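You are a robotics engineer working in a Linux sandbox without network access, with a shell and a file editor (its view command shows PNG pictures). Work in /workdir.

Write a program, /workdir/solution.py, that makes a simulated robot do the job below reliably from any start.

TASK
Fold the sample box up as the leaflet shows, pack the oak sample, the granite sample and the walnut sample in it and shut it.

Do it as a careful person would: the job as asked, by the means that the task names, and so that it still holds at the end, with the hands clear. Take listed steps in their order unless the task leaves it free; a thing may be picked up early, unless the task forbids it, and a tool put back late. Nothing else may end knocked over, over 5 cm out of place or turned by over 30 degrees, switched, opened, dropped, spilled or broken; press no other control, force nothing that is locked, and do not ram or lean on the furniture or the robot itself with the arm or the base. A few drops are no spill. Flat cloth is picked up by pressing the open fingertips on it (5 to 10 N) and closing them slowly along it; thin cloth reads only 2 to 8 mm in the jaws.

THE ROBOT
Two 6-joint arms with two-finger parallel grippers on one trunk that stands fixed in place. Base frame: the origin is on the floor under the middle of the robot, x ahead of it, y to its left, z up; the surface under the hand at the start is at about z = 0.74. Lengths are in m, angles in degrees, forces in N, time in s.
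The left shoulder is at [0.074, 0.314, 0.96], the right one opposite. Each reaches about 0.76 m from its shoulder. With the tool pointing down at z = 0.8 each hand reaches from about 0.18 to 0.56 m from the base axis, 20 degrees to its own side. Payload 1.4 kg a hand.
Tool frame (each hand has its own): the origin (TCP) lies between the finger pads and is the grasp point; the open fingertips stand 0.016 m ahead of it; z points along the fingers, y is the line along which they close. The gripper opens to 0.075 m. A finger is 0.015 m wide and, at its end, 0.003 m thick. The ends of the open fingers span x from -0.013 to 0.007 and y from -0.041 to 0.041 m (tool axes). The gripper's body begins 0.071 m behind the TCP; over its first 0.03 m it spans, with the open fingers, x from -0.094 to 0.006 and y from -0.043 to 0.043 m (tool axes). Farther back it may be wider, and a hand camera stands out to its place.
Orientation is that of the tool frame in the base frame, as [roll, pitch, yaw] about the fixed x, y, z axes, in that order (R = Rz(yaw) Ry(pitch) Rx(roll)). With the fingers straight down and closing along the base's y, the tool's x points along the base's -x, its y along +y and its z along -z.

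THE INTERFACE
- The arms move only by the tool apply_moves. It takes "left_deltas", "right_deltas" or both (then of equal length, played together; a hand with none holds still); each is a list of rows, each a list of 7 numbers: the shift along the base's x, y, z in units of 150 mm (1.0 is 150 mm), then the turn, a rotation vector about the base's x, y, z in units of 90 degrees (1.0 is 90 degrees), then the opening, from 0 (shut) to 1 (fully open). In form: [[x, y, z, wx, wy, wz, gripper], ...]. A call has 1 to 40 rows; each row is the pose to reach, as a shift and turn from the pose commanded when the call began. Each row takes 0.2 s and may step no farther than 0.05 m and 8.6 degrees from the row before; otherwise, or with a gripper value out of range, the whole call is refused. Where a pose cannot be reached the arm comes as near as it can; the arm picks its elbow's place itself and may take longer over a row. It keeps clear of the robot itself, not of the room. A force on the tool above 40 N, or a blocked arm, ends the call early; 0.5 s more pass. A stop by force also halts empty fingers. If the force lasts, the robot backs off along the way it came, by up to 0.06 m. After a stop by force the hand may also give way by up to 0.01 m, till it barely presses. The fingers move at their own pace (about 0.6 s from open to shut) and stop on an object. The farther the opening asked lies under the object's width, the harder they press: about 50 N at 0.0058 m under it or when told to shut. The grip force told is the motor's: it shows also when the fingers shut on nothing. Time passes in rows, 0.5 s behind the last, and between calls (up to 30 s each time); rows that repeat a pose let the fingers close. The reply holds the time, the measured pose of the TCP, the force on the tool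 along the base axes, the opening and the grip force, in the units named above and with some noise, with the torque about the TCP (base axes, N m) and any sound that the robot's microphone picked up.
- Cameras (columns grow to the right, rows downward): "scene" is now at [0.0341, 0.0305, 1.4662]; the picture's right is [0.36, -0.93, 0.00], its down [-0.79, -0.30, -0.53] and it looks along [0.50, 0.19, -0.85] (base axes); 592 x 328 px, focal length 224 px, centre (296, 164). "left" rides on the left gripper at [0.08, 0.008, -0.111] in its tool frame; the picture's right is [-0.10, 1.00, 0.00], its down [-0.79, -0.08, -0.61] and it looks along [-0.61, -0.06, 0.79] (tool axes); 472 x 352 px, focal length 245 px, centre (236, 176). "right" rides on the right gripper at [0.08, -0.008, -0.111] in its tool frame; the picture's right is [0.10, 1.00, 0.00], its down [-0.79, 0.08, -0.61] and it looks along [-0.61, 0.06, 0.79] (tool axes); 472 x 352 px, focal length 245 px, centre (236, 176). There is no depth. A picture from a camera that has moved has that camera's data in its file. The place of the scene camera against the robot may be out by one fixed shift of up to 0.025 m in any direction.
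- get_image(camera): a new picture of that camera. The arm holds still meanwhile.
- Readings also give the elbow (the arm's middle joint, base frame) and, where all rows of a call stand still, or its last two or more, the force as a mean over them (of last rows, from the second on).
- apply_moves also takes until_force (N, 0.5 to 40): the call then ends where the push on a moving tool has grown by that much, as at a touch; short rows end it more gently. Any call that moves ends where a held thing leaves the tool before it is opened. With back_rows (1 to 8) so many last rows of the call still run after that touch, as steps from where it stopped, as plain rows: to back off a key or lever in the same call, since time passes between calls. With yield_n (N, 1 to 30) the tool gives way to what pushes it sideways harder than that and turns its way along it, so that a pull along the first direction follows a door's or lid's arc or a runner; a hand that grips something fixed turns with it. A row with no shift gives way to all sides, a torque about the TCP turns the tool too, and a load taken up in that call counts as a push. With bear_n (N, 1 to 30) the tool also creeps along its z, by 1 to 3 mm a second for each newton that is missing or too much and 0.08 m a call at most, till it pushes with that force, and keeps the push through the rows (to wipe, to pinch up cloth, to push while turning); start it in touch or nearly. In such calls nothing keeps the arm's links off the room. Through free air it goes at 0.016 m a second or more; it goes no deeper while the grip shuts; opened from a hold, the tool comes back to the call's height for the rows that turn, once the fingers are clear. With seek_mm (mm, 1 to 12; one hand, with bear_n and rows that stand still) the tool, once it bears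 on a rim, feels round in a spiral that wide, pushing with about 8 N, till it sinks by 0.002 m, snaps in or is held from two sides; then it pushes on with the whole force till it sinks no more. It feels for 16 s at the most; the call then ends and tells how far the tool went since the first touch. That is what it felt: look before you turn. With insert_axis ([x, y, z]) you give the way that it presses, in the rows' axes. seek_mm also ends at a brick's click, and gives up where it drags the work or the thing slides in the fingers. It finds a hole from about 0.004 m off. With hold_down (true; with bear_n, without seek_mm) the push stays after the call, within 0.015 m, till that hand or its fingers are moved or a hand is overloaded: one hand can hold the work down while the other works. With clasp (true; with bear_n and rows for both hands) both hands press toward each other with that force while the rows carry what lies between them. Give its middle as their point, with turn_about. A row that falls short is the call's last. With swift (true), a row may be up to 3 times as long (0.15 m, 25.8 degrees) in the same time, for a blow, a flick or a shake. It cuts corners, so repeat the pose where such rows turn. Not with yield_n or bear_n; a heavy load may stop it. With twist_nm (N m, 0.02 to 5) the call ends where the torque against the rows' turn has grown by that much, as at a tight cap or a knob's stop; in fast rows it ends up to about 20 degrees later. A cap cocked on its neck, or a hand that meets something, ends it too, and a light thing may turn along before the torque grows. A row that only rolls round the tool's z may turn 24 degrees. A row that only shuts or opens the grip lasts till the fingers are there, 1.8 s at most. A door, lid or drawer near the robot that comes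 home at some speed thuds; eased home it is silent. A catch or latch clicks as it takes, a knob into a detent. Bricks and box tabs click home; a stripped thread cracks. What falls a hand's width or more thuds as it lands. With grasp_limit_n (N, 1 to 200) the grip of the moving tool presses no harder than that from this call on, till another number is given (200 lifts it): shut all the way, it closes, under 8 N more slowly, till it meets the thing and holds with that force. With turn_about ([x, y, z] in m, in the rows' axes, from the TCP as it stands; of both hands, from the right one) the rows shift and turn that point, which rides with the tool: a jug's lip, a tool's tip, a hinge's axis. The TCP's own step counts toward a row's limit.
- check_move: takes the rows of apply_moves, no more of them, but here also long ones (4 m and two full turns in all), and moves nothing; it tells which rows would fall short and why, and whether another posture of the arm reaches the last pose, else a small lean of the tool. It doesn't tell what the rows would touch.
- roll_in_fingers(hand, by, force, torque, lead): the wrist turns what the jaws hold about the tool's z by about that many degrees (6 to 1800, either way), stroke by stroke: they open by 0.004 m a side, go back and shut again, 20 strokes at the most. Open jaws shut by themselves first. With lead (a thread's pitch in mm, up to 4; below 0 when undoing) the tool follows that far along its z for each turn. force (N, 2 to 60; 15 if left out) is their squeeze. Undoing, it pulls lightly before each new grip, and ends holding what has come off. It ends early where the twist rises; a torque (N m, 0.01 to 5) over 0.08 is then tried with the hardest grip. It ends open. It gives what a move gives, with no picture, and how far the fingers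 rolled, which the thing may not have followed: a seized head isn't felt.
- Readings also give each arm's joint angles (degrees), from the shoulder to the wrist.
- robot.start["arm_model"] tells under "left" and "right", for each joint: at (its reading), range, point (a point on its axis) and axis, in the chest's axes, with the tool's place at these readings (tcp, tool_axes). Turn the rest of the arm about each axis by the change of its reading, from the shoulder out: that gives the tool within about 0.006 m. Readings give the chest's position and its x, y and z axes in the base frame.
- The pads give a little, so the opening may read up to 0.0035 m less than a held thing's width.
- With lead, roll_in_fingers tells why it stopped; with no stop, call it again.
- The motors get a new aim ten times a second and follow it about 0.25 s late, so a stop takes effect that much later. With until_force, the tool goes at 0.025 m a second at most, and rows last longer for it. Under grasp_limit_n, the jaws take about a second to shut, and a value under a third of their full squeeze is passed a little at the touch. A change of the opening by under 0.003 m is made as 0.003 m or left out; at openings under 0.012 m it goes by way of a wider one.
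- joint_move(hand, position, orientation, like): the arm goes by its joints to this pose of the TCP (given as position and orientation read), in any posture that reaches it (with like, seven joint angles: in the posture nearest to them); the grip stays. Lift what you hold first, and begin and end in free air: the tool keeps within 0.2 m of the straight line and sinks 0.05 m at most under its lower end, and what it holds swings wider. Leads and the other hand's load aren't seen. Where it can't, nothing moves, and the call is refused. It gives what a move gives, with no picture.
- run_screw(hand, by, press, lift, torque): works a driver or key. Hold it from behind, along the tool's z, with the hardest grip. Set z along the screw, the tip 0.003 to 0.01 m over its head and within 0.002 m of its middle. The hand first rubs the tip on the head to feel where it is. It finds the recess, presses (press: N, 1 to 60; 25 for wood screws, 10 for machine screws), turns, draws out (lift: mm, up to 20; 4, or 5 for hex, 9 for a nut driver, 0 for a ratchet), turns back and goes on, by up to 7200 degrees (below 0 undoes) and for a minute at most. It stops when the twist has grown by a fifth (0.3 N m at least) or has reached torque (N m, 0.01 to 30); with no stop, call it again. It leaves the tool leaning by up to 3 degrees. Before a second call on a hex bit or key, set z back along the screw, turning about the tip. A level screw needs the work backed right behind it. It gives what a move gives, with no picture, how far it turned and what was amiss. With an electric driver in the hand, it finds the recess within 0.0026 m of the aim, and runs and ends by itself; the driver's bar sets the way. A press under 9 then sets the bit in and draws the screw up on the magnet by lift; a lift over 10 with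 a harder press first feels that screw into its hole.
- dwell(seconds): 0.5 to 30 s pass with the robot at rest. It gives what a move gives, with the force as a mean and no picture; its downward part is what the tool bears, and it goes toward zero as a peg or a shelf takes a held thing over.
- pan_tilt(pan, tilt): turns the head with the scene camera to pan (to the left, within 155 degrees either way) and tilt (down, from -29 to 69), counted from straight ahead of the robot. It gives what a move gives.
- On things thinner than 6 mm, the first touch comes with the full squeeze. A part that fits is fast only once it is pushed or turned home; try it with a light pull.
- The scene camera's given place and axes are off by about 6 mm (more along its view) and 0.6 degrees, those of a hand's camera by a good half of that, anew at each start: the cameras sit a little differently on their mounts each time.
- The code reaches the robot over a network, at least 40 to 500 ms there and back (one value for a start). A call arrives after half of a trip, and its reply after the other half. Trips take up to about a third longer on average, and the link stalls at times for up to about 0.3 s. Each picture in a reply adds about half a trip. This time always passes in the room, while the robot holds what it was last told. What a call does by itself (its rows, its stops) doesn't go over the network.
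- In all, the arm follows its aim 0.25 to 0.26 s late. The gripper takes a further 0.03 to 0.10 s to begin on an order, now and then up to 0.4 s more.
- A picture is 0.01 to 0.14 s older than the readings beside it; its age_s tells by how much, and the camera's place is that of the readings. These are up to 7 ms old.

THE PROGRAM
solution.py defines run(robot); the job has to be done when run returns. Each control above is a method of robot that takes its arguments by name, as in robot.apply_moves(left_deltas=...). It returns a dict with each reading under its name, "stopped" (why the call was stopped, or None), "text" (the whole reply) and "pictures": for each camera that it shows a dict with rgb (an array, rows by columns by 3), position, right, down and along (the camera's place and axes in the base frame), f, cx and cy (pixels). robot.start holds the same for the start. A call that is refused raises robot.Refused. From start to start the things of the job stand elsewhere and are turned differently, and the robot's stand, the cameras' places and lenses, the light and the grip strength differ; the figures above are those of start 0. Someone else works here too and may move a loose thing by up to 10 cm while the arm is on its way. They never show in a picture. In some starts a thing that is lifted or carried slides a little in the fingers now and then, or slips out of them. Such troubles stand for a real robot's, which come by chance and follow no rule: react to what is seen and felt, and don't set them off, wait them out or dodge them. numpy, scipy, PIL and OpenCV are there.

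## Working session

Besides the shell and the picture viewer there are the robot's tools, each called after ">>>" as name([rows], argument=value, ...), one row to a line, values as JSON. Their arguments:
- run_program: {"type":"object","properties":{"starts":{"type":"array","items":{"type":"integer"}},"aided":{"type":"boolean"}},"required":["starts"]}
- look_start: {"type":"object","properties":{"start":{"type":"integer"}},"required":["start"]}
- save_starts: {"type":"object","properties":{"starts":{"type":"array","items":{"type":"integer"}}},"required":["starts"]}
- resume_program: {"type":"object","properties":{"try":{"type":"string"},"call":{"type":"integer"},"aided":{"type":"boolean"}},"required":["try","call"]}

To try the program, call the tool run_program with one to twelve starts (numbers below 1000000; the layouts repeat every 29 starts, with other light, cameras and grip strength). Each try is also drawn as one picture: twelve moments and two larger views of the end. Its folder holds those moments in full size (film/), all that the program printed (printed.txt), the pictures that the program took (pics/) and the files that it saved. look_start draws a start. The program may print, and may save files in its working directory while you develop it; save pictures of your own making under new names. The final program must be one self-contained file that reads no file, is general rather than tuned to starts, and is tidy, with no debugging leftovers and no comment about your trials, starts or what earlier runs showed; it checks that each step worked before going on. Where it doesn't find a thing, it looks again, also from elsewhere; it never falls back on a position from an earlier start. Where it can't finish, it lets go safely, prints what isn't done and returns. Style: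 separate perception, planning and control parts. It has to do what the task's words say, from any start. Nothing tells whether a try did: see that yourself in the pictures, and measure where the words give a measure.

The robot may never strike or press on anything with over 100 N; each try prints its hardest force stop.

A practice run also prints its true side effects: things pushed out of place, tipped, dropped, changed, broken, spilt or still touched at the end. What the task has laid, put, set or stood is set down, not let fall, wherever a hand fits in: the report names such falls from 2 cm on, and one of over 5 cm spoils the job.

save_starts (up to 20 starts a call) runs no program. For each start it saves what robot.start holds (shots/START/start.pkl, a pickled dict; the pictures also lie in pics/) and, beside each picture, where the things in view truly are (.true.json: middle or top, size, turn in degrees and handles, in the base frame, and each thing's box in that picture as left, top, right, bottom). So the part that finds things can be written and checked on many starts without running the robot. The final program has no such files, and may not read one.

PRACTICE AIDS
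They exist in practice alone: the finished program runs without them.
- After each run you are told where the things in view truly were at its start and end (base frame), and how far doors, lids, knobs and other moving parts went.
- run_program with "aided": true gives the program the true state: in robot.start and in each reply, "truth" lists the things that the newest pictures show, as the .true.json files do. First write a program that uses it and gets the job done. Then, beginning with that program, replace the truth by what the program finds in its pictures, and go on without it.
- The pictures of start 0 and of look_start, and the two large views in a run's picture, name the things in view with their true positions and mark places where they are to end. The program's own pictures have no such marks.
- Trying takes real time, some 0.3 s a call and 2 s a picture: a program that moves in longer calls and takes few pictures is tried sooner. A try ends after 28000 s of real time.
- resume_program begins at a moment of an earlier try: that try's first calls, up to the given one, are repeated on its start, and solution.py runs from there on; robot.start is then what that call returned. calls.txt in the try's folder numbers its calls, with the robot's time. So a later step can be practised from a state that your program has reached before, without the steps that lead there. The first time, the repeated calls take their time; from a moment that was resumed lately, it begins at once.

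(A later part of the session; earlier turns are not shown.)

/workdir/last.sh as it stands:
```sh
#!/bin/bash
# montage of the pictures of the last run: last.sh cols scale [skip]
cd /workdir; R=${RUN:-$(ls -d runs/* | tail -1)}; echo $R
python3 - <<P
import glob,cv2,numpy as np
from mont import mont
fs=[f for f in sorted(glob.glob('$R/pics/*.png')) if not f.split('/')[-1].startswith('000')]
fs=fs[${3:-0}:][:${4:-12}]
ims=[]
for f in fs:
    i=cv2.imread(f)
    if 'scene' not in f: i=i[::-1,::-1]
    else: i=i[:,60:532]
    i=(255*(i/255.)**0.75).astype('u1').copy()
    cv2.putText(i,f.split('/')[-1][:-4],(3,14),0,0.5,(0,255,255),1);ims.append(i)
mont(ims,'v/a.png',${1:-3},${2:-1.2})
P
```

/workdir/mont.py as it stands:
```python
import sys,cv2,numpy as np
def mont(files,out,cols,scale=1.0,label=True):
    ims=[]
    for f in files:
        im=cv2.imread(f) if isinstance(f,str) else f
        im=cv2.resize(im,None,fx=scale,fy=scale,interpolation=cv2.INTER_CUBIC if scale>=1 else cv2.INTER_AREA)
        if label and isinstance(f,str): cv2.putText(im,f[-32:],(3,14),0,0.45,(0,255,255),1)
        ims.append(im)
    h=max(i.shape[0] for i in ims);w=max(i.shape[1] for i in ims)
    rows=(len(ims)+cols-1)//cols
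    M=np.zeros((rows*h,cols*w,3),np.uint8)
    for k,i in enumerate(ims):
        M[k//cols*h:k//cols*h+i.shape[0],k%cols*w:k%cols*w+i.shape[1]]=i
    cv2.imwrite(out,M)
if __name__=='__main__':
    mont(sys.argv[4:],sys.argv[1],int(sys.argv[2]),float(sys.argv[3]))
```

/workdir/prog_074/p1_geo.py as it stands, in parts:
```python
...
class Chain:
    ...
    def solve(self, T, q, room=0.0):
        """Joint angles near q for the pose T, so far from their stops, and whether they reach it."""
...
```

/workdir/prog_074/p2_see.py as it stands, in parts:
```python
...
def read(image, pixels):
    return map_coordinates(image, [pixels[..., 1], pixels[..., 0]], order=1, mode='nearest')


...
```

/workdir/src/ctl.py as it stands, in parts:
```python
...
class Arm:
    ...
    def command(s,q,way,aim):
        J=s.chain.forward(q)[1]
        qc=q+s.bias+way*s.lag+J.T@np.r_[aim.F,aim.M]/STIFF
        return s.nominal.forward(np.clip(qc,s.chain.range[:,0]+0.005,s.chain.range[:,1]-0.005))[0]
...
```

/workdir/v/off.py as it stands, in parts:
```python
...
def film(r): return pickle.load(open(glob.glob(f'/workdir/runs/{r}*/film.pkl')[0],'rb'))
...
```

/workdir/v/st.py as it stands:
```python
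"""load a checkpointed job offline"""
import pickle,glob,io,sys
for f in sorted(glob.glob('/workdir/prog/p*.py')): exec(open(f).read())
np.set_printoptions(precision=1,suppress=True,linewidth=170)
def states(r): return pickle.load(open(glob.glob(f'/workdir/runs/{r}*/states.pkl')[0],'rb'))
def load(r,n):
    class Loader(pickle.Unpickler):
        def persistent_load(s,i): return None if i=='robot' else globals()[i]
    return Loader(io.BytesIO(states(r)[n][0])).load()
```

>>> resume_program(try="074_start17", call=335, aided=true)

```text
start 17: the program ran to its end; ended at 732 s after 130 calls; force stops 0; side effects: sample box lid is still touched; picture: runs/076_start17/film.png
truly, at the start (base frame, m): sample box middle [0.45, -0.129, 0.741], turned -120.0 degrees; oak sample middle [0.626, 0.289, 0.758], turned 178.0 degrees; sample box inside top [0.452, -0.13, 0.743], turned -120.0 degrees; granite sample middle [0.622, 0.183, 0.758], turned 178.0 degrees; walnut sample middle [0.619, 0.077, 0.758], turned 178.0 degrees; sample box wall top middle [0.339, -0.064, 0.741], turned to -0.0 degrees (shut 90.0, open 0.0); sample box front wall middle [0.363, -0.078, 0.741], turned to -0.0 degrees (shut 90.0, open 0.0); sample box inner wall middle [0.315, -0.05, 0.741], turned to -0.0 degrees (shut 90.0, open 0.0); sample box right front ear middle [0.298, -0.186, 0.741], turned to -0.0 degrees (shut 90.0, open 0.0); sample box right side middle [0.387, -0.238, 0.741], turned to 0.0 degrees (shut 90.0, open 0.0); sample box left front ear middle [0.426, 0.031, 0.741], turned to -0.0 degrees (shut 90.0, open 0.0); orange work t-shirt middle [0.437, 0.223, 0.751], its own corners (two of the hem, then the upper outer ends) [[0.391, 0.38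, 0.749], [0.483, 0.38, 0.75], [0.537, 0.278, 0.75], [0.336, 0.278, 0.75]], the middle of its top edge [0.437, 0.406, 0.742], 28% lying open; sample box left side middle [0.514, -0.02, 0.741], turned to 0.0 degrees (shut 90.0, open 0.0); sample box back wall middle [0.538, -0.18, 0.741], turned to -0.0 degrees (shut 90.0, open 0.0); sample box right back ear middle [0.474, -0.289, 0.741], turned to 0.0 degrees (shut 90.0, open 0.0); sample box left back ear middle [0.601, -0.071, 0.741], turned to 0.0 degrees (shut 90.0, open 0.0)
truly, at the end (base frame, m): sample box middle [0.4, -0.241, 0.742], turned -2.0 degrees; oak sample middle [0.626, 0.289, 0.758], turned 178.0 degrees; sample box inside top [0.4, -0.239, 0.743], turned -2.0 degrees; granite sample middle [0.622, 0.183, 0.758], turned 178.0 degrees; walnut sample middle [0.619, 0.077, 0.758], turned 178.0 degrees; sample box lid middle [0.406, -0.044, 0.741], turned to 0.0 degrees (shut 90.0, open 0.0); sample box lid flap middle [0.409, 0.048, 0.742], turned to 0.3 degrees (shut 90.0, open 0.0); sample box left lid wing middle [0.291, -0.037, 0.742], turned to 0.1 degrees (shut 90.0, open 0.0); sample box back wall middle [0.403, -0.14, 0.742], turned to -0.0 degrees (shut 90.0, open 0.0); sample box right lid wing middle [0.522, -0.044, 0.742], turned to 0.0 degrees (shut 90.0, open 0.0); sample box left back ear middle [0.295, -0.138, 0.765], turned to -9.6 degrees (shut 90.0, open 0.0); sample box right back ear middle [0.511, -0.144, 0.766], turned to -9.6 degrees (shut 90.0, open 0.0); sample box inner wall middle [0.398, -0.324, 0.793], turned to 58.5 degrees (shut 90.0, open 0.0); sample box wall top middle [0.397, -0.347, 0.783], turned to 53.1 degrees (shut 90.0, open 0.0); sample box front wall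 middle [0.398, -0.333, 0.761], turned to 51.3 degrees (shut 90.0, open 0.0); sample box left front ear middle [0.324, -0.314, 0.769], turned to 85.9 degrees (shut 90.0, open 0.0)
truly, parts that move: sample box wall top turns from 90 (shut) to 0 (open) degrees: -0 at the start, -1 to 97.6 on the way, 53.1 at the end; sample box front wall turns from 90 (shut) to 0 (open) degrees: -0 at the start, -0.1 to 80.5 on the way, 51.3 at the end; sample box inner wall turns from 90 (shut) to 0 (open) degrees: -0 at the start, -1.1 to 110.7 on the way, 58.5 at the end; sample box right front ear turns from 90 (shut) to 0 (open) degrees: -0 at the start, -0 to 96.5 on the way, 89.5 at the end; sample box right side turns from 90 (shut) to 0 (open) degrees: 0 at the start, 0 to 91.8 on the way, 85.6 at the end; sample box left front ear turns from 90 (shut) to 0 (open) degrees: -0 at the start, -0 to 105.6 on the way, 85.9 at the end; sample box left side turns from 90 (shut) to 0 (open) degrees: 0 at the start, 0 to 91.1 on the way, 84.8 at the end; sample box back wall turns from 90 (shut) to 0 (open) degrees: -0 at the start, -1.5 to -0 on the way, -0 at the end
[371] says: stopped in row 6 (right hand): the held thing left the tool; the commanded pose is now the measured one
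[465] TROUBLE the inner wall does not stay in ['roll_front_wall:1540']
[465] GAVE UP in 4 the inner wall does not stay in
4@335 421s
```

```bash
cd /workdir; R=$(ls -d runs/* | tail -1); echo $R; cut -c1-190 $R/log.txt
```

```text
runs/076_start17
[335] STEP 4 rolling over the front wall 0s
[340]   hover 150 0.84 [-0.7 -1.   0.3]
[342]     r tip [-134    6   -4] err [ 5  3 -1] [ 1 -1  0] F [-9 -2 -1] w75/75  FE-=88
[344]     r tip [-93   3  36] err [ 3  4 -2] [ 1 -1  0] F [-3  1  3] w29/30  FR=61 TO=7 IN=6
[346]     r tip [-112    9   33] err [ 0 -1  0] [0 0 0] F [3 0 5] w12/13  FR=40 TO=85 IN=10
[348]     r tip [-113   10   40] err [1 0 0] [0 0 0] F [ 1  0 -3] w35/35  TO=43 IN=1
[350]     r tip [-114    9  119] err [ 0 -1 -1] [0 0 0] F [ 0  1 -2] w35/35 
[357]   track 416 0.86 0.4s
[357]   track 362 0.77 0.3s
[357] look at 0.391 -0.275 89 off [-1.5 -0.9] -0.1 t0
[362]   hover 153 0.85 [-1.2 -0.7  0.3]
[364]     r tip [-176    3   69] err [-1 -1  2] [0 0 0] F [ 0 -1  2] w60/60 
[366]     r tip [-76   3  62] err [ 1 -1  0] [0 0 0] F [0 4 4] w60/60  TO=77 IN=8 S+=83 S-=83 FE-=96
[368]     r tip [-71   3  47] err [-1 -1  7] [0 0 0] F [ 0  1 13] w50/50  TO=91 IN=16 S+=91 S-=91
[370]     r tip [-68   2  41] err [-1 -2 19] [0 1 0] F [ 0  1 19] w31/29  TO=88 IN=28
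[371] says: stopped in row 6 (right hand): the held thing left the tool; the commanded pose is now the measured one
[375]     r tip [-74   2  96] err [-1 -1 -2] [0 0 1] F [ 0  0 -2] w34/34  FR=47 TO=51 IN=24 FE-=88
[383]   track 423 0.84 0.5s
[383]   track 264 0.46 0.2s
[383] look at 0.391 -0.246 89 off [-1.7 -2.8] -0.2 t0 TO 68/51 IN 5/24 S+ 84/85 S- 87/92
[388]   hover 129 0.85 [-0.6 -0.3  0. ]
[390]     r tip [-153    4   77] err [-1 -1  1] [-1  0  0] F [0 0 2] w60/60 
[392]     r tip [-78   8  58] err [-2  3 -4] [1 0 0] F [-1  5  3] w60/60  FR=52 TO=78 IN=32 S-=86
[394]     r tip [-73   8  52] err [-4  3 13] [1 0 0] F [-1  4 18] w50/50  TO=80 IN=38 S+=90 S-=90
[396]     r tip [-63   8  49] err [ 3  3 27] [ 1 -2  0] F [ 0  4 24] w29/29  FR=54 TO=77 IN=41
[398]     r tip [-56   8  47] err [16 -4 35] [-1 -5  0] F [ 2  2 29] w14/14  IN=43
[400]     r tip [-53   7  48] err [19 -4 36] [-1 -6  0] F [ 2  3 30] w0/0 
[402]     r tip [-80   7  48] err [-7 -5 35] [-1 -1  0] F [-5  4 26] w70/70  FR=56 TO=74 FE+=106
[404]     r tip [-76  14  74] err [-3 -6  2] [-1 -1  1] F [-1 -2 -2] w70/70  FR=47 TO=51 IN=23 S+=85 FE+=86
[411]   track 435 0.80 0.6s
[411]   track 262 0.46 0.2s
[411] look at 0.390 -0.232 88 off [-1.9 -4.1] -0.1 t0 TO 44/51 IN 40/23 S- 87/86
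[415]   hover 128 0.73 [-0.4 -0.3 -0.1]
[417]     r tip [-147    5   78] err [0 0 1] [ 0  0 -1] F [0 0 2] w60/60 
[419]     r tip [-77   6  43] err [-1  2  0] [0 0 0] F [0 4 6] w60/60  TO=80 IN=37 S+=90 S-=90
[421]     r tip [-76   6  40] err [-3  1  8] [0 0 0] F [ 0  3 14] w50/50  TO=70 IN=58
[423]     r tip [-69   6  23] err [-3  1  1] [1 1 0] F [0 0 7] w27/29  TO=94 IN=51
[425]     r tip [-73   6  21] err [ 0 -5  9] [ 0 -1  0] F [-1 -3 12] w18/14  TO=92 IN=70
[427]     r tip [-73   6  21] err [ 0 -5  9] [ 0 -1  0] F [-1 -2 13] w17/0  TO=87 IN=76
[429]     r tip [-74  10  12] err [-1 -2  0] [ 0 -1  0] F [0 0 3] w70/70  FR=55 TO=53 IN=39 S+=85 S-=86
[431]     r tip [-74  20  71] err [-1 -1 -1] [ 0 -1  0] F [ 0 -1 -2] w70/70  FR=50
[438]   track 448 0.82 0.4s
[438]   track 266 0.47 0.2s
[438] look at 0.390 -0.237 88 off [-1.1 -2. ] -0.1 t0
[442]   hover 127 0.77 [-1.4  0.1 -0.1]
[444]     r tip [-140    4   77] err [ 0 -2  0] [0 0 0] F [ 0 -1  2] w60/60 
[446]     r tip [-78   9  42] err [-1  3  0] [1 0 0] F [-1  5  8] w60/60  TO=66 IN=56 S+=90 S-=90
[448]     r tip [-77   8  38] err [-2  3  8] [1 0 0] F [-1  2 14] w50/50  TO=55 IN=75
[450]     r tip [-72  11  18] err [-5  5 -4] [1 1 0] F [-1 -2  5] w28/29  TO=86 IN=65
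[452]     r tip [-74  11  17] err [ 0 -1  5] [ 0 -1  0] F [-1 -1 10] w16/14  TO=77 IN=91 S+=88 S-=88
[454]     r tip [-76  11  16] err [-2 -1  4] [ 0 -1  0] F [-1 -2  9] w8/0  TO=69 IN=111 BA=-2
[456]     r tip [-76  14  10] err [-1  2 -2] [0 0 0] F [ 0 -2  2] w70/70  FR=53 TO=53 IN=59 BA=0 S+=85 S-=86
[458]     r tip [-76  22  71] err [-2  1  0] [0 0 0] F [ 1  0 -2] w70/70  FR=51
[465]   track 426 0.79 0.5s
[465]   track 269 0.48 0.2s
[465] look at 0.386 -0.242 88 off [-0.7 -1.3] 0.2 t0
[465] TROUBLE the inner wall does not stay in ['roll_front_wall:1540']
[465] GAVE UP in 4 the inner wall does not stay in
```

```bash
cd /workdir; cat > v/tr.py <<'P'
import pickle,glob,sys
r=glob.glob(f'/workdir/runs/{sys.argv[1]}*')[0];F=pickle.load(open(r+'/film.pkl','rb'))
S={'front wall':'FR','wall top':'TO','inner wall':'IN','left side':'S+','right side':'S-','left front ear':'FE+','right front ear':'FE-','left back ear':'BE+','right back ear':'BE-','back wall':'BA','lid':'LI','lid flap':'TU','left lid wing':'W+','right lid wing':'W-'}
lo,hi=(int(sys.argv[2]),int(sys.argv[3])) if len(sys.argv)>2 else (0,9999)
for f in F:
    if lo<=f['n']<=hi and f['truth']:
        t={x['name']:x for x in f['truth']};b=t.get('sample box')
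        print(f['n'],f['cam'][0],b and (b['centre'],b['yaw'],b['tilt']),' '.join(f"{v}={t['sample box '+k]['now']:.0f}" for k,v in S.items() if 'sample box '+k in t and abs(t['sample box '+k]['now'])>1))
P
python3 v/tr.py 076 340 412; ./last.sh 4 1.0 8 12
```

```text
340 r ([0.405, -0.274, 0.742], -1.0, 0) FE+=86 FE-=88 BE+=-10
342 s ([0.405, -0.274, 0.742], -1.0, 0) IN=-1 S+=80 FE+=86 FE-=88
344 s ([0.405, -0.274, 0.741], -1.0, 0) FR=61 TO=7 IN=6 S+=80 S-=81 FE+=86 FE-=88
346 s ([0.405, -0.274, 0.742], -1.0, 0) FR=40 TO=85 IN=10 S+=80 S-=81 FE+=86 FE-=88
348 s ([0.405, -0.274, 0.742], -1.0, 0) FR=40 TO=43 IN=1 S+=80 FE+=86 FE-=88
350 s ([0.405, -0.274, 0.742], -1.0, 0) FR=40 TO=43 IN=1 S+=80 FE+=86 FE-=88
354 r ([0.405, -0.274, 0.742], -1.0, 0) TO=43 IN=1 S+=80 FE+=86 BE+=-10 BE-=-10
357 r ([0.405, -0.274, 0.742], -1.0, 0) IN=1 S+=80 S-=81 BE+=-10 BE-=-10
362 r ([0.405, -0.274, 0.742], -1.0, 0) FR=40 TO=43 IN=1 FE+=86 FE-=88 BE+=-10
364 s ([0.405, -0.274, 0.742], -1.0, 0) FR=40 TO=43 IN=1 FE+=86 FE-=88 BE+=-10
366 s ([0.405, -0.274, 0.741], -1.0, 0) TO=77 IN=8 S+=83 S-=83 FE-=96 BE+=-10
368 s ([0.405, -0.274, 0.741], -1.0, 0) TO=91 IN=16 S+=91 S-=91 FE-=96 BE+=-10
370 s ([0.405, -0.274, 0.741], -1.0, 0) TO=88 IN=28 S+=91 S-=92 FE-=95 BE+=-10
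375 s ([0.406, -0.243, 0.742], -1.0, 0) FR=47 TO=51 IN=24 FE+=86 FE-=88 BE+=-10
380 r ([0.406, -0.243, 0.742], -1.0, 0) TO=51 IN=24 S+=85 FE+=86 BE+=-10 BE-=-10
383 r ([0.406, -0.243, 0.742], -1.0, 0) FR=47 TO=51 IN=24 FE-=88 BE+=-10 BE-=-10
388 r ([0.406, -0.243, 0.742], -1.0, 0) FR=47 TO=51 IN=24 FE+=86 FE-=88 BE+=-10
390 s ([0.406, -0.243, 0.742], -1.0, 0) FR=47 TO=51 IN=24 FE+=86 FE-=88 BE+=-10
392 s ([0.404, -0.227, 0.741], -2.0, 0) FR=52 TO=78 IN=32 S+=85 S-=86 BE+=-10
394 s ([0.404, -0.228, 0.741], -2.0, 0) FR=54 TO=80 IN=38 S+=90 S-=90 BE+=-10
396 s ([0.404, -0.228, 0.741], -2.0, 0) FR=54 TO=77 IN=41 S+=90 S-=90 BE+=-10
398 s ([0.404, -0.228, 0.741], -2.0, 0) FR=55 TO=76 IN=43 S+=90 S-=90 BE+=-10
400 s ([0.405, -0.229, 0.741], -2.0, 0) FR=54 TO=76 IN=43 S+=90 S-=90 BE+=-10
402 s ([0.405, -0.228, 0.741], -2.0, 0) FR=56 TO=74 IN=44 S+=90 FE+=106 BE+=-10
404 s ([0.405, -0.228, 0.742], -2.0, 0) FR=47 TO=51 IN=23 S+=85 FE+=86 FE-=88
408 r ([0.405, -0.228, 0.742], -2.0, 0) IN=23 S+=85 S-=86 FE+=86 BE+=-10 BE-=-10
411 r ([0.405, -0.228, 0.742], -2.0, 0) FR=47 TO=51 IN=23 S+=85 BE+=-10 BE-=-10
runs/076_start17
```

View /workdir/v/a.png

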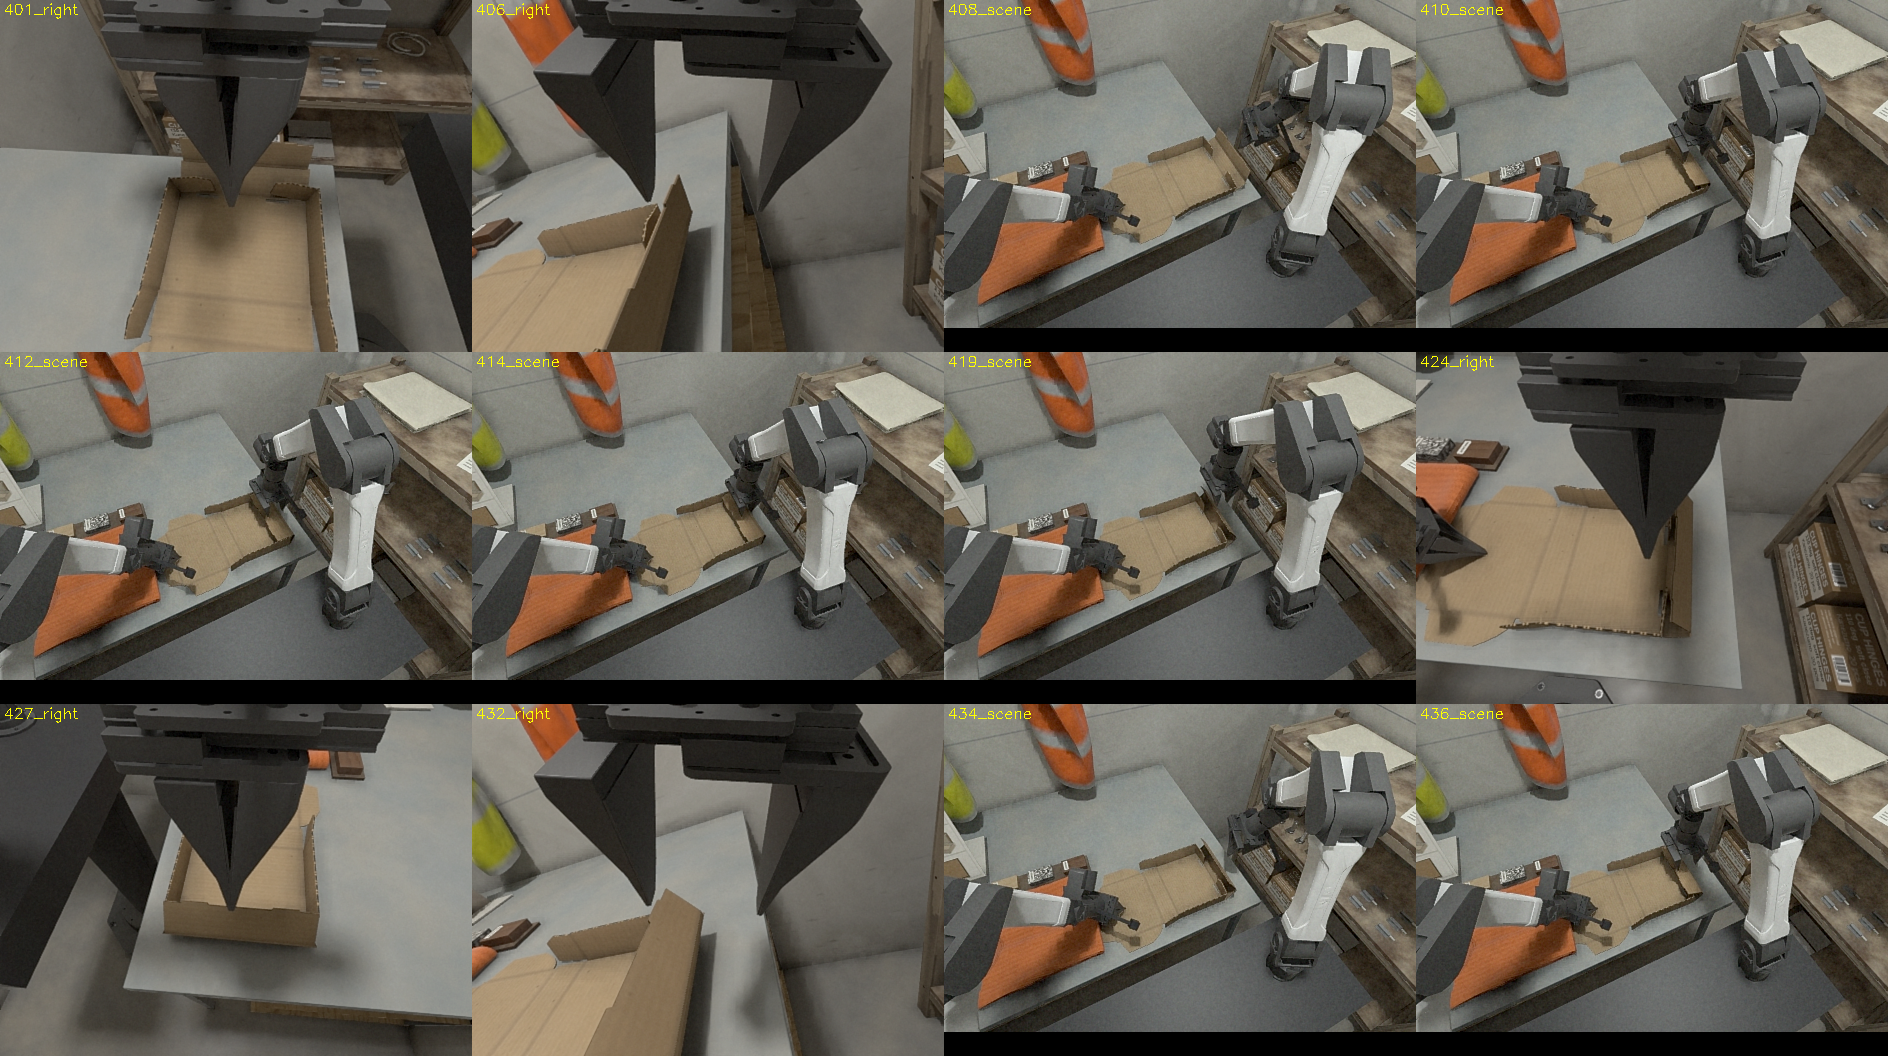

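```bash
cd /workdir; cat > /tmp/a.py <<'P'
exec(open('/workdir/v/st.py').read())
print(sorted(states('076')))
for n in (335,357,383,411):
    j=load('076',n);print(n,j.left.load,j.left.T[:3,3]*1000,j.left.told[:3,3]*1000,j.left.last.command[:3,3]*1000)
P
python3 /tmp/a.py; sed -n 368,376p runs/076_start17/calls.txt | cut -c1-200; grep -n "left the tool" runs/07[4-6]*/log.txt | cut -c1-250; grep -n -A60 "STEP 3" runs/074_start5/log.txt | cut -c1-170 | head -90
```

```text
[0, 27, 42, 57, 72, 89, 105, 120, 135, 150, 165, 180, 195, 211, 226, 241, 256, 273, 299, 320, 335, 357, 383, 411, 438, 465]
335 [-1.   2.9 13.2  0.1  0.   0. ] [385.1 -17.9 755.7] [394.1 -21.9 761.9] [356.9  13.7 711.7]
357 [-1.   3.2 13.2  0.1  0.   0. ] [385.1 -17.9 755.5] [394.1 -21.9 761.7] [356.9  13.7 711.7]
383 [-0.2  1.1  0.8 -0.1  0.  -0. ] [388.6 -20.5 759.9] [397.5 -24.4 766.3] [397.9 -24.6 766.7]
411 [ 0.1  1.4  0.6 -0.1  0.  -0.1] [387.9 -20.4 758.8] [396.8 -24.3 765.2] [397.9 -24.6 766.7]
368 626.2 s get_image
369 627.8 s apply_moves
370 627.9 s get_image
371 629.8 s apply_moves
372 631.2 s apply_moves
373 631.2 s check_move
374 633.0 s apply_moves
375 633.0 s get_image
376 633.1 s check_move
runs/074_start5/log.txt:41:[95] says: stopped in row 24 (right hand): the held thing left the tool; the commanded pose is now the measured one
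runs/076_start17/log.txt:16:[371] says: stopped in row 6 (right hand): the held thing left the tool; the commanded pose is now the measured one
152:[334] STEP 3 folding in the front ears 852s
153-[339]   hover 152 0.86 [0.5 0.2 0.1]
154-[340]     r tip [  32 -107   33] err [ 2 -2 11] [-1  0  0] F [ 0 -1  2] w50/50 
155-[341]     r tip [  32 -105   31] err [ 1 -1  9] [-1  0  0] F [ 0 -1  2] w2/0 
156-[342]     r tip [ 67 -35  30] err [ 2 -3  7] [-1 -1  0] F [ 1 -7 -1] w2/0 
157-[343]     r tip [ 66 -34  29] err [ 2 -2  7] [-1 -1  0] F [ 1 -3  0] w50/50 
158-[344]     r tip [ 51 -39  84] err [1 0 4] [0 0 0] F [ 1 -2 -1] w50/50 
159-[351]   track 407 0.76 0.2s
160-[351] look at 0.370 -0.479 75 off [ 1.7 -0.7] -0.5 t0
161-[372] calibration 9 [ 0.1  0.5  1.   2.8  1.  -3.4 10.5 -1.3  0.   0.2 -1.1 -0.  -2.4  1.3  0.6 -0.4 -0.  -0.1]
162-[378]   track 419 0.77 0.2s
163-[378] look at 0.370 -0.478 76 off [2.1 0.6] -0.4 t0
164-[383]   hover 93 0.96 [-1.4 -0.2 -0. ]
165-[384]     l tip [250   3   0] err [ 2  3 -4] [ 1 -1  0] F [ 3  5 11] w0/0 
166-[389]   hover 27 0.26 [-0.7 -0.9  0.1]
167-[396]   track 385 0.75 0.3s
168-[396] look at 0.371 -0.478 76 off [2.5 0.6] -0.4 t0
169-[401]   hover 26 0.25 [-0.9 -0.5 -0. ]
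170-[402]     r tip [-117  133   26] err [-1  1  1] [0 0 0] F [1 1 3] w4/4 
171-[403]     r tip [-34  95  29] err [8 0 2] [ 0 -2  0] F [-3 -3 -1] w18/19 
172-[404]     r tip [-88  88  78] err [ 1 -1  0] [0 0 0] F [ 1 -2 -2] w48/48 
173-[411]   track 385 0.81 0.6s
174-[411] look at 0.380 -0.480 77 off [ 1.7 -0.4] -0.7 t0 S+ 79/78 FE+ 95/92
175-[416]   hover 24 0.30 [ 0.2 -1.6  0.1]
176-[423]   track 392 0.83 0.2s
177-[423] look at 0.379 -0.479 77 off [1.1 0.5] -0.7 t0
178-[428]   hover 25 0.32 [ 0.3 -1.4  0.2]
179-[429]     r tip [-118 -130   28] err [ 0 -1  3] [0 0 0] F [-1  0  1] w4/4 
180-[430]     r tip [ -34 -102   36] err [ 8 -6  6] [-2 -2  1] F [2 4 1] w19/19 
181-[431]     r tip [-87 -87  81] err [ 2  3 -4] [1 0 0] F [ 1  1 -3] w48/48 
182-[438]   track 380 0.82 0.5s
183-[438] look at 0.356 -0.475 72 off [ 1.9 -0.2] 0.1 t0 FE- 1/-9
184-[443]   hover 16 0.22 [-0.2 -1.1  0.3]
185-[450]   track 407 0.84 0.3s
186-[450] look at 0.356 -0.475 72 off [1.3 0.4] 0.1 t0 FE- 1/2
187-[455]   hover 18 0.24 [ 0.1 -1.8  0.2]
188-[456]     r tip [-122 -125   34] err [-1 -3  8] [-1  1  0] F [-2  0  2] w4/4 
189-[457]     r tip [ -31 -102   35] err [ 9 -5  6] [-2 -1  0] F [0 3 0] w16/16 
190-[458]     r tip [-87 -88  82] err [2 1 1] [0 0 0] F [ 1  1 -2] w48/48 
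191-[465]   track 372 0.79 0.5s
192-[465] look at 0.330 -0.469 66 off [2.5 0.1] -0.7 t0
193-[470]   hover 38 0.35 [-0.8 -2.3 -0.4]
194-[477]   track 376 0.78 0.2s
195-[477] look at 0.330 -0.468 66 off [2.4 0.7] -0.7 t0 FE- 4/10
196-[482]   hover 36 0.39 [-2.6 -1.5  0.1]
197-[483]     r tip [-124 -120   26] err [-3  0  0] [0 0 0] F [0 1 2] w4/4 
198-[484]     r tip [-32 -98  29] err [7 1 2] [ 0 -2  0] F [0 7 1] w13/13 
199-[485]     r tip [-87 -89  75] err [ 2  0 -3] [1 0 0] F [ 1  1 -3] w48/48 
200-[492]   track 382 0.79 0.5s
201-[492] look at 0.326 -0.468 66 off [ 1.1 -0.3] -0.5 t0 S- 82/83 FE- 91/91
202-[492] STEP 4 rolling over the front wall 1223s
203-[500]   hover 134 0.87 [-0.3  1.5  0. ]
204-[502]     r tip [  28 -104   22] err [-2  1  0] [0 0 0] F [0 4 2] w50/50 
205-[504]     r tip [  28 -104   21] err [-1  1 -1] [0 0 0] F [-1  1  2] w2/0  S-=90
206-[506]     r tip [  56 -128   21] err [-1  3 -2] [0 0 0] F [-1 -4 -1] w2/0 
207-[508]     r tip [  57 -128   20] err [ 0  3 -2] [0 0 0] F [0 1 0] w50/50  S-=85
208-[510]     r tip [  55 -128   79] err [-1  3 -3] [0 0 0] F [ 0  0 -2] w50/50 
209-[517]   track 411 0.78 0.3s
210-[517] look at 0.363 -0.474 75 off [0.4 0.7] -1.0 t0
211-[522]   hover 92 0.95 [-1.2 -0.6  0.3]
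212-[524]     l tip [252   4   0] err [ 2  3 -3] [ 1 -1  0] F [ 6  7 10] w0/0 
```

```bash
cd /workdir; cat > /tmp/a.py <<'P'
exec(open('/workdir/v/st.py').read())
np.set_printoptions(precision=2,suppress=True,linewidth=170)
for r in ('074_start17','074_start5','073_start2','066_start0'):
    E=[];W=[]
    try: ns=sorted(states(r))[1:]
    except Exception as e: print(r,e);continue
    for n in ns:
        try: j=load(r,n)
        except Exception as e: continue
        a=j.right
        qc=a.nominal.solve(a.last.command,a.q)[0]
        E.append(np.degrees(qc-a.q));W.append(a.last.way)
    E,W=np.array(E),np.array(W);print(r,len(E))
    for k in range(6):
        if len(E): print('  ',k,'+',E[W[:,k]>.9,k][:12],' -',E[W[:,k]<-.9,k][:12])
P
python3 /tmp/a.py
```

```text
074_start17 20
   0 + [0.1  0.19 0.1  0.07 0.25]  - [-0.46 -0.26 -0.16 -0.27 -0.2  -0.31 -0.13 -0.33 -0.09 -0.22 -0.18 -0.32]
   1 + [0.72 0.82 0.63 0.43 0.45 0.46 0.74]  - [-0.45 -0.5  -0.41 -0.23 -0.36 -0.3  -0.44 -0.25 -0.26]
   2 + [ 0.29  0.34  0.02 -0.31  0.14]  - [-0.67 -0.73 -0.55 -0.16 -0.37 -0.41 -0.37 -0.19 -0.34 -0.32 -0.47 -0.78]
   3 + [ 0.32  0.47  0.53 -0.03  0.17  0.1  -0.03  0.43  0.11]  - [-0.44 -0.6  -0.44 -0.45 -0.22]
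   4 + [0.42 0.54 0.42 0.45 0.53 0.66 0.36 0.64 0.42 0.5  0.43 0.57]  - [-0.45 -0.45 -0.7  -0.61 -0.64 -0.32]
   5 + [0.68 0.36 0.28 0.42 0.38 0.32]  - [-0.27 -0.59 -0.5  -0.54 -0.71 -0.25 -0.61 -0.26 -0.49 -0.4  -0.34 -0.37]
074_start5 32
   0 + [0.3  0.18 0.14 0.28 0.17 0.25 0.35 0.3  0.04 0.33 0.25 0.05]  - [-0.47 -0.09 -0.12 -0.59 -0.43 -0.34 -0.57 -0.43 -0.39 -0.3  -0.27 -0.54]
   1 + [0.33 0.19 0.38 0.2  0.25 0.17 0.25 0.27 0.37 0.45 0.18 0.6 ]  - [-0.39 -0.58 -0.55 -0.2  -1.14 -0.77]
   2 + [0.3  0.42 0.49 0.16 1.17 0.97]  - [-0.44  0.12  0.23  0.4   0.08  0.23 -0.1   0.08 -0.15 -0.18  0.02 -0.36]
   3 + [ 0.11  0.46  0.37  0.36  0.34 -0.14 -0.11 -0.26 -0.04  0.13  0.16  0.01]  - [-0.61 -0.8  -0.45 -0.6  -0.44 -0.33 -0.5  -0.53 -0.78 -0.75 -0.45 -0.83]
   4 + [0.55 0.49 0.39 0.51 0.45 0.32 0.48 0.23 0.33 0.32 0.35 0.43]  - [-0.65 -0.42 -0.3  -0.73 -0.7  -0.44 -0.63 -0.37 -0.58 -0.54 -0.35 -0.46]
   5 + [0.48 0.55 0.42 0.41 0.48 0.29 0.58 0.62 0.47 0.05 0.45 0.27]  - [-0.28 -0.32 -0.71 -0.81 -0.69 -0.7  -0.49 -0.6  -0.44 -0.7  -0.69 -0.34]
073_start2 10
   0 + [ 0.16  0.2   0.12 -0.03 -0.06  0.22]  - [-0.15 -0.45 -0.24 -0.29]
   1 + [0.37 0.46 0.99 0.88 0.78 0.65]  - [-0.78 -0.81 -0.96 -1.07]
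   2 + [0.57 0.77 0.73 0.82]  - [-0.39 -0.38 -0.9  -0.9  -0.78 -0.09]
   3 + [0.17 0.13 0.36 0.4  0.63 0.11]  - [-0.49 -0.47 -0.48 -0.44]
   4 + [0.19 0.28 0.26]  - [-0.35 -0.26 -0.35 -0.52 -0.63 -0.78 -0.58]
   5 + [0.49 0.57 0.27 0.31 0.2  0.07 0.32]  - [-0.62 -0.28 -0.62]
066_start0 42
   0 + [0.19 0.38 0.38 0.09 0.14 0.12 0.31 0.2  0.16 0.09 0.09]  - [-0.29 -0.36 -0.19 -0.13 -0.12 -0.07 -0.01 -0.19 -0.16 -0.09  0.01  0.07]
   1 + [0.31 0.62 0.57 0.61 0.46 0.44 0.66 0.62 0.62 0.63 0.68 0.59]  - [-0.39 -0.36 -0.6  -0.62 -0.47 -0.67 -0.84 -0.49 -0.93 -0.74 -0.8  -0.69]
   2 + [0.38 0.06 0.22 0.3  0.18 0.11 0.63 0.19 0.91 0.54 0.5  0.56]  - [-0.54 -0.64 -0.63 -0.8  -0.8  -0.53 -0.89 -0.93 -0.85 -0.38 -0.48 -0.42]
   3 + [0.14 0.03 0.   0.18 0.1 ]  - [-0.18 -0.39 -0.11 -0.63 -0.45 -0.18 -0.35 -0.29 -0.18 -0.23  0.19 -0.03]
   4 + [0.35 0.54 0.54 0.33 0.54 0.63 0.52 0.52 0.43 0.61 0.71 0.5 ]  - [-0.15 -0.33 -0.31 -0.3  -0.41 -0.39 -0.35 -0.35 -0.5  -0.49 -0.59 -0.58]
   5 + [0.56 0.3  0.79 0.56 0.32 0.23 0.36 0.64 0.36 0.39 0.31 0.27]  - [-0.46 -0.26 -0.1  -0.22 -0.08 -0.16 -0.3  -0.24  0.01 -0.25 -0.17 -0.49]
```

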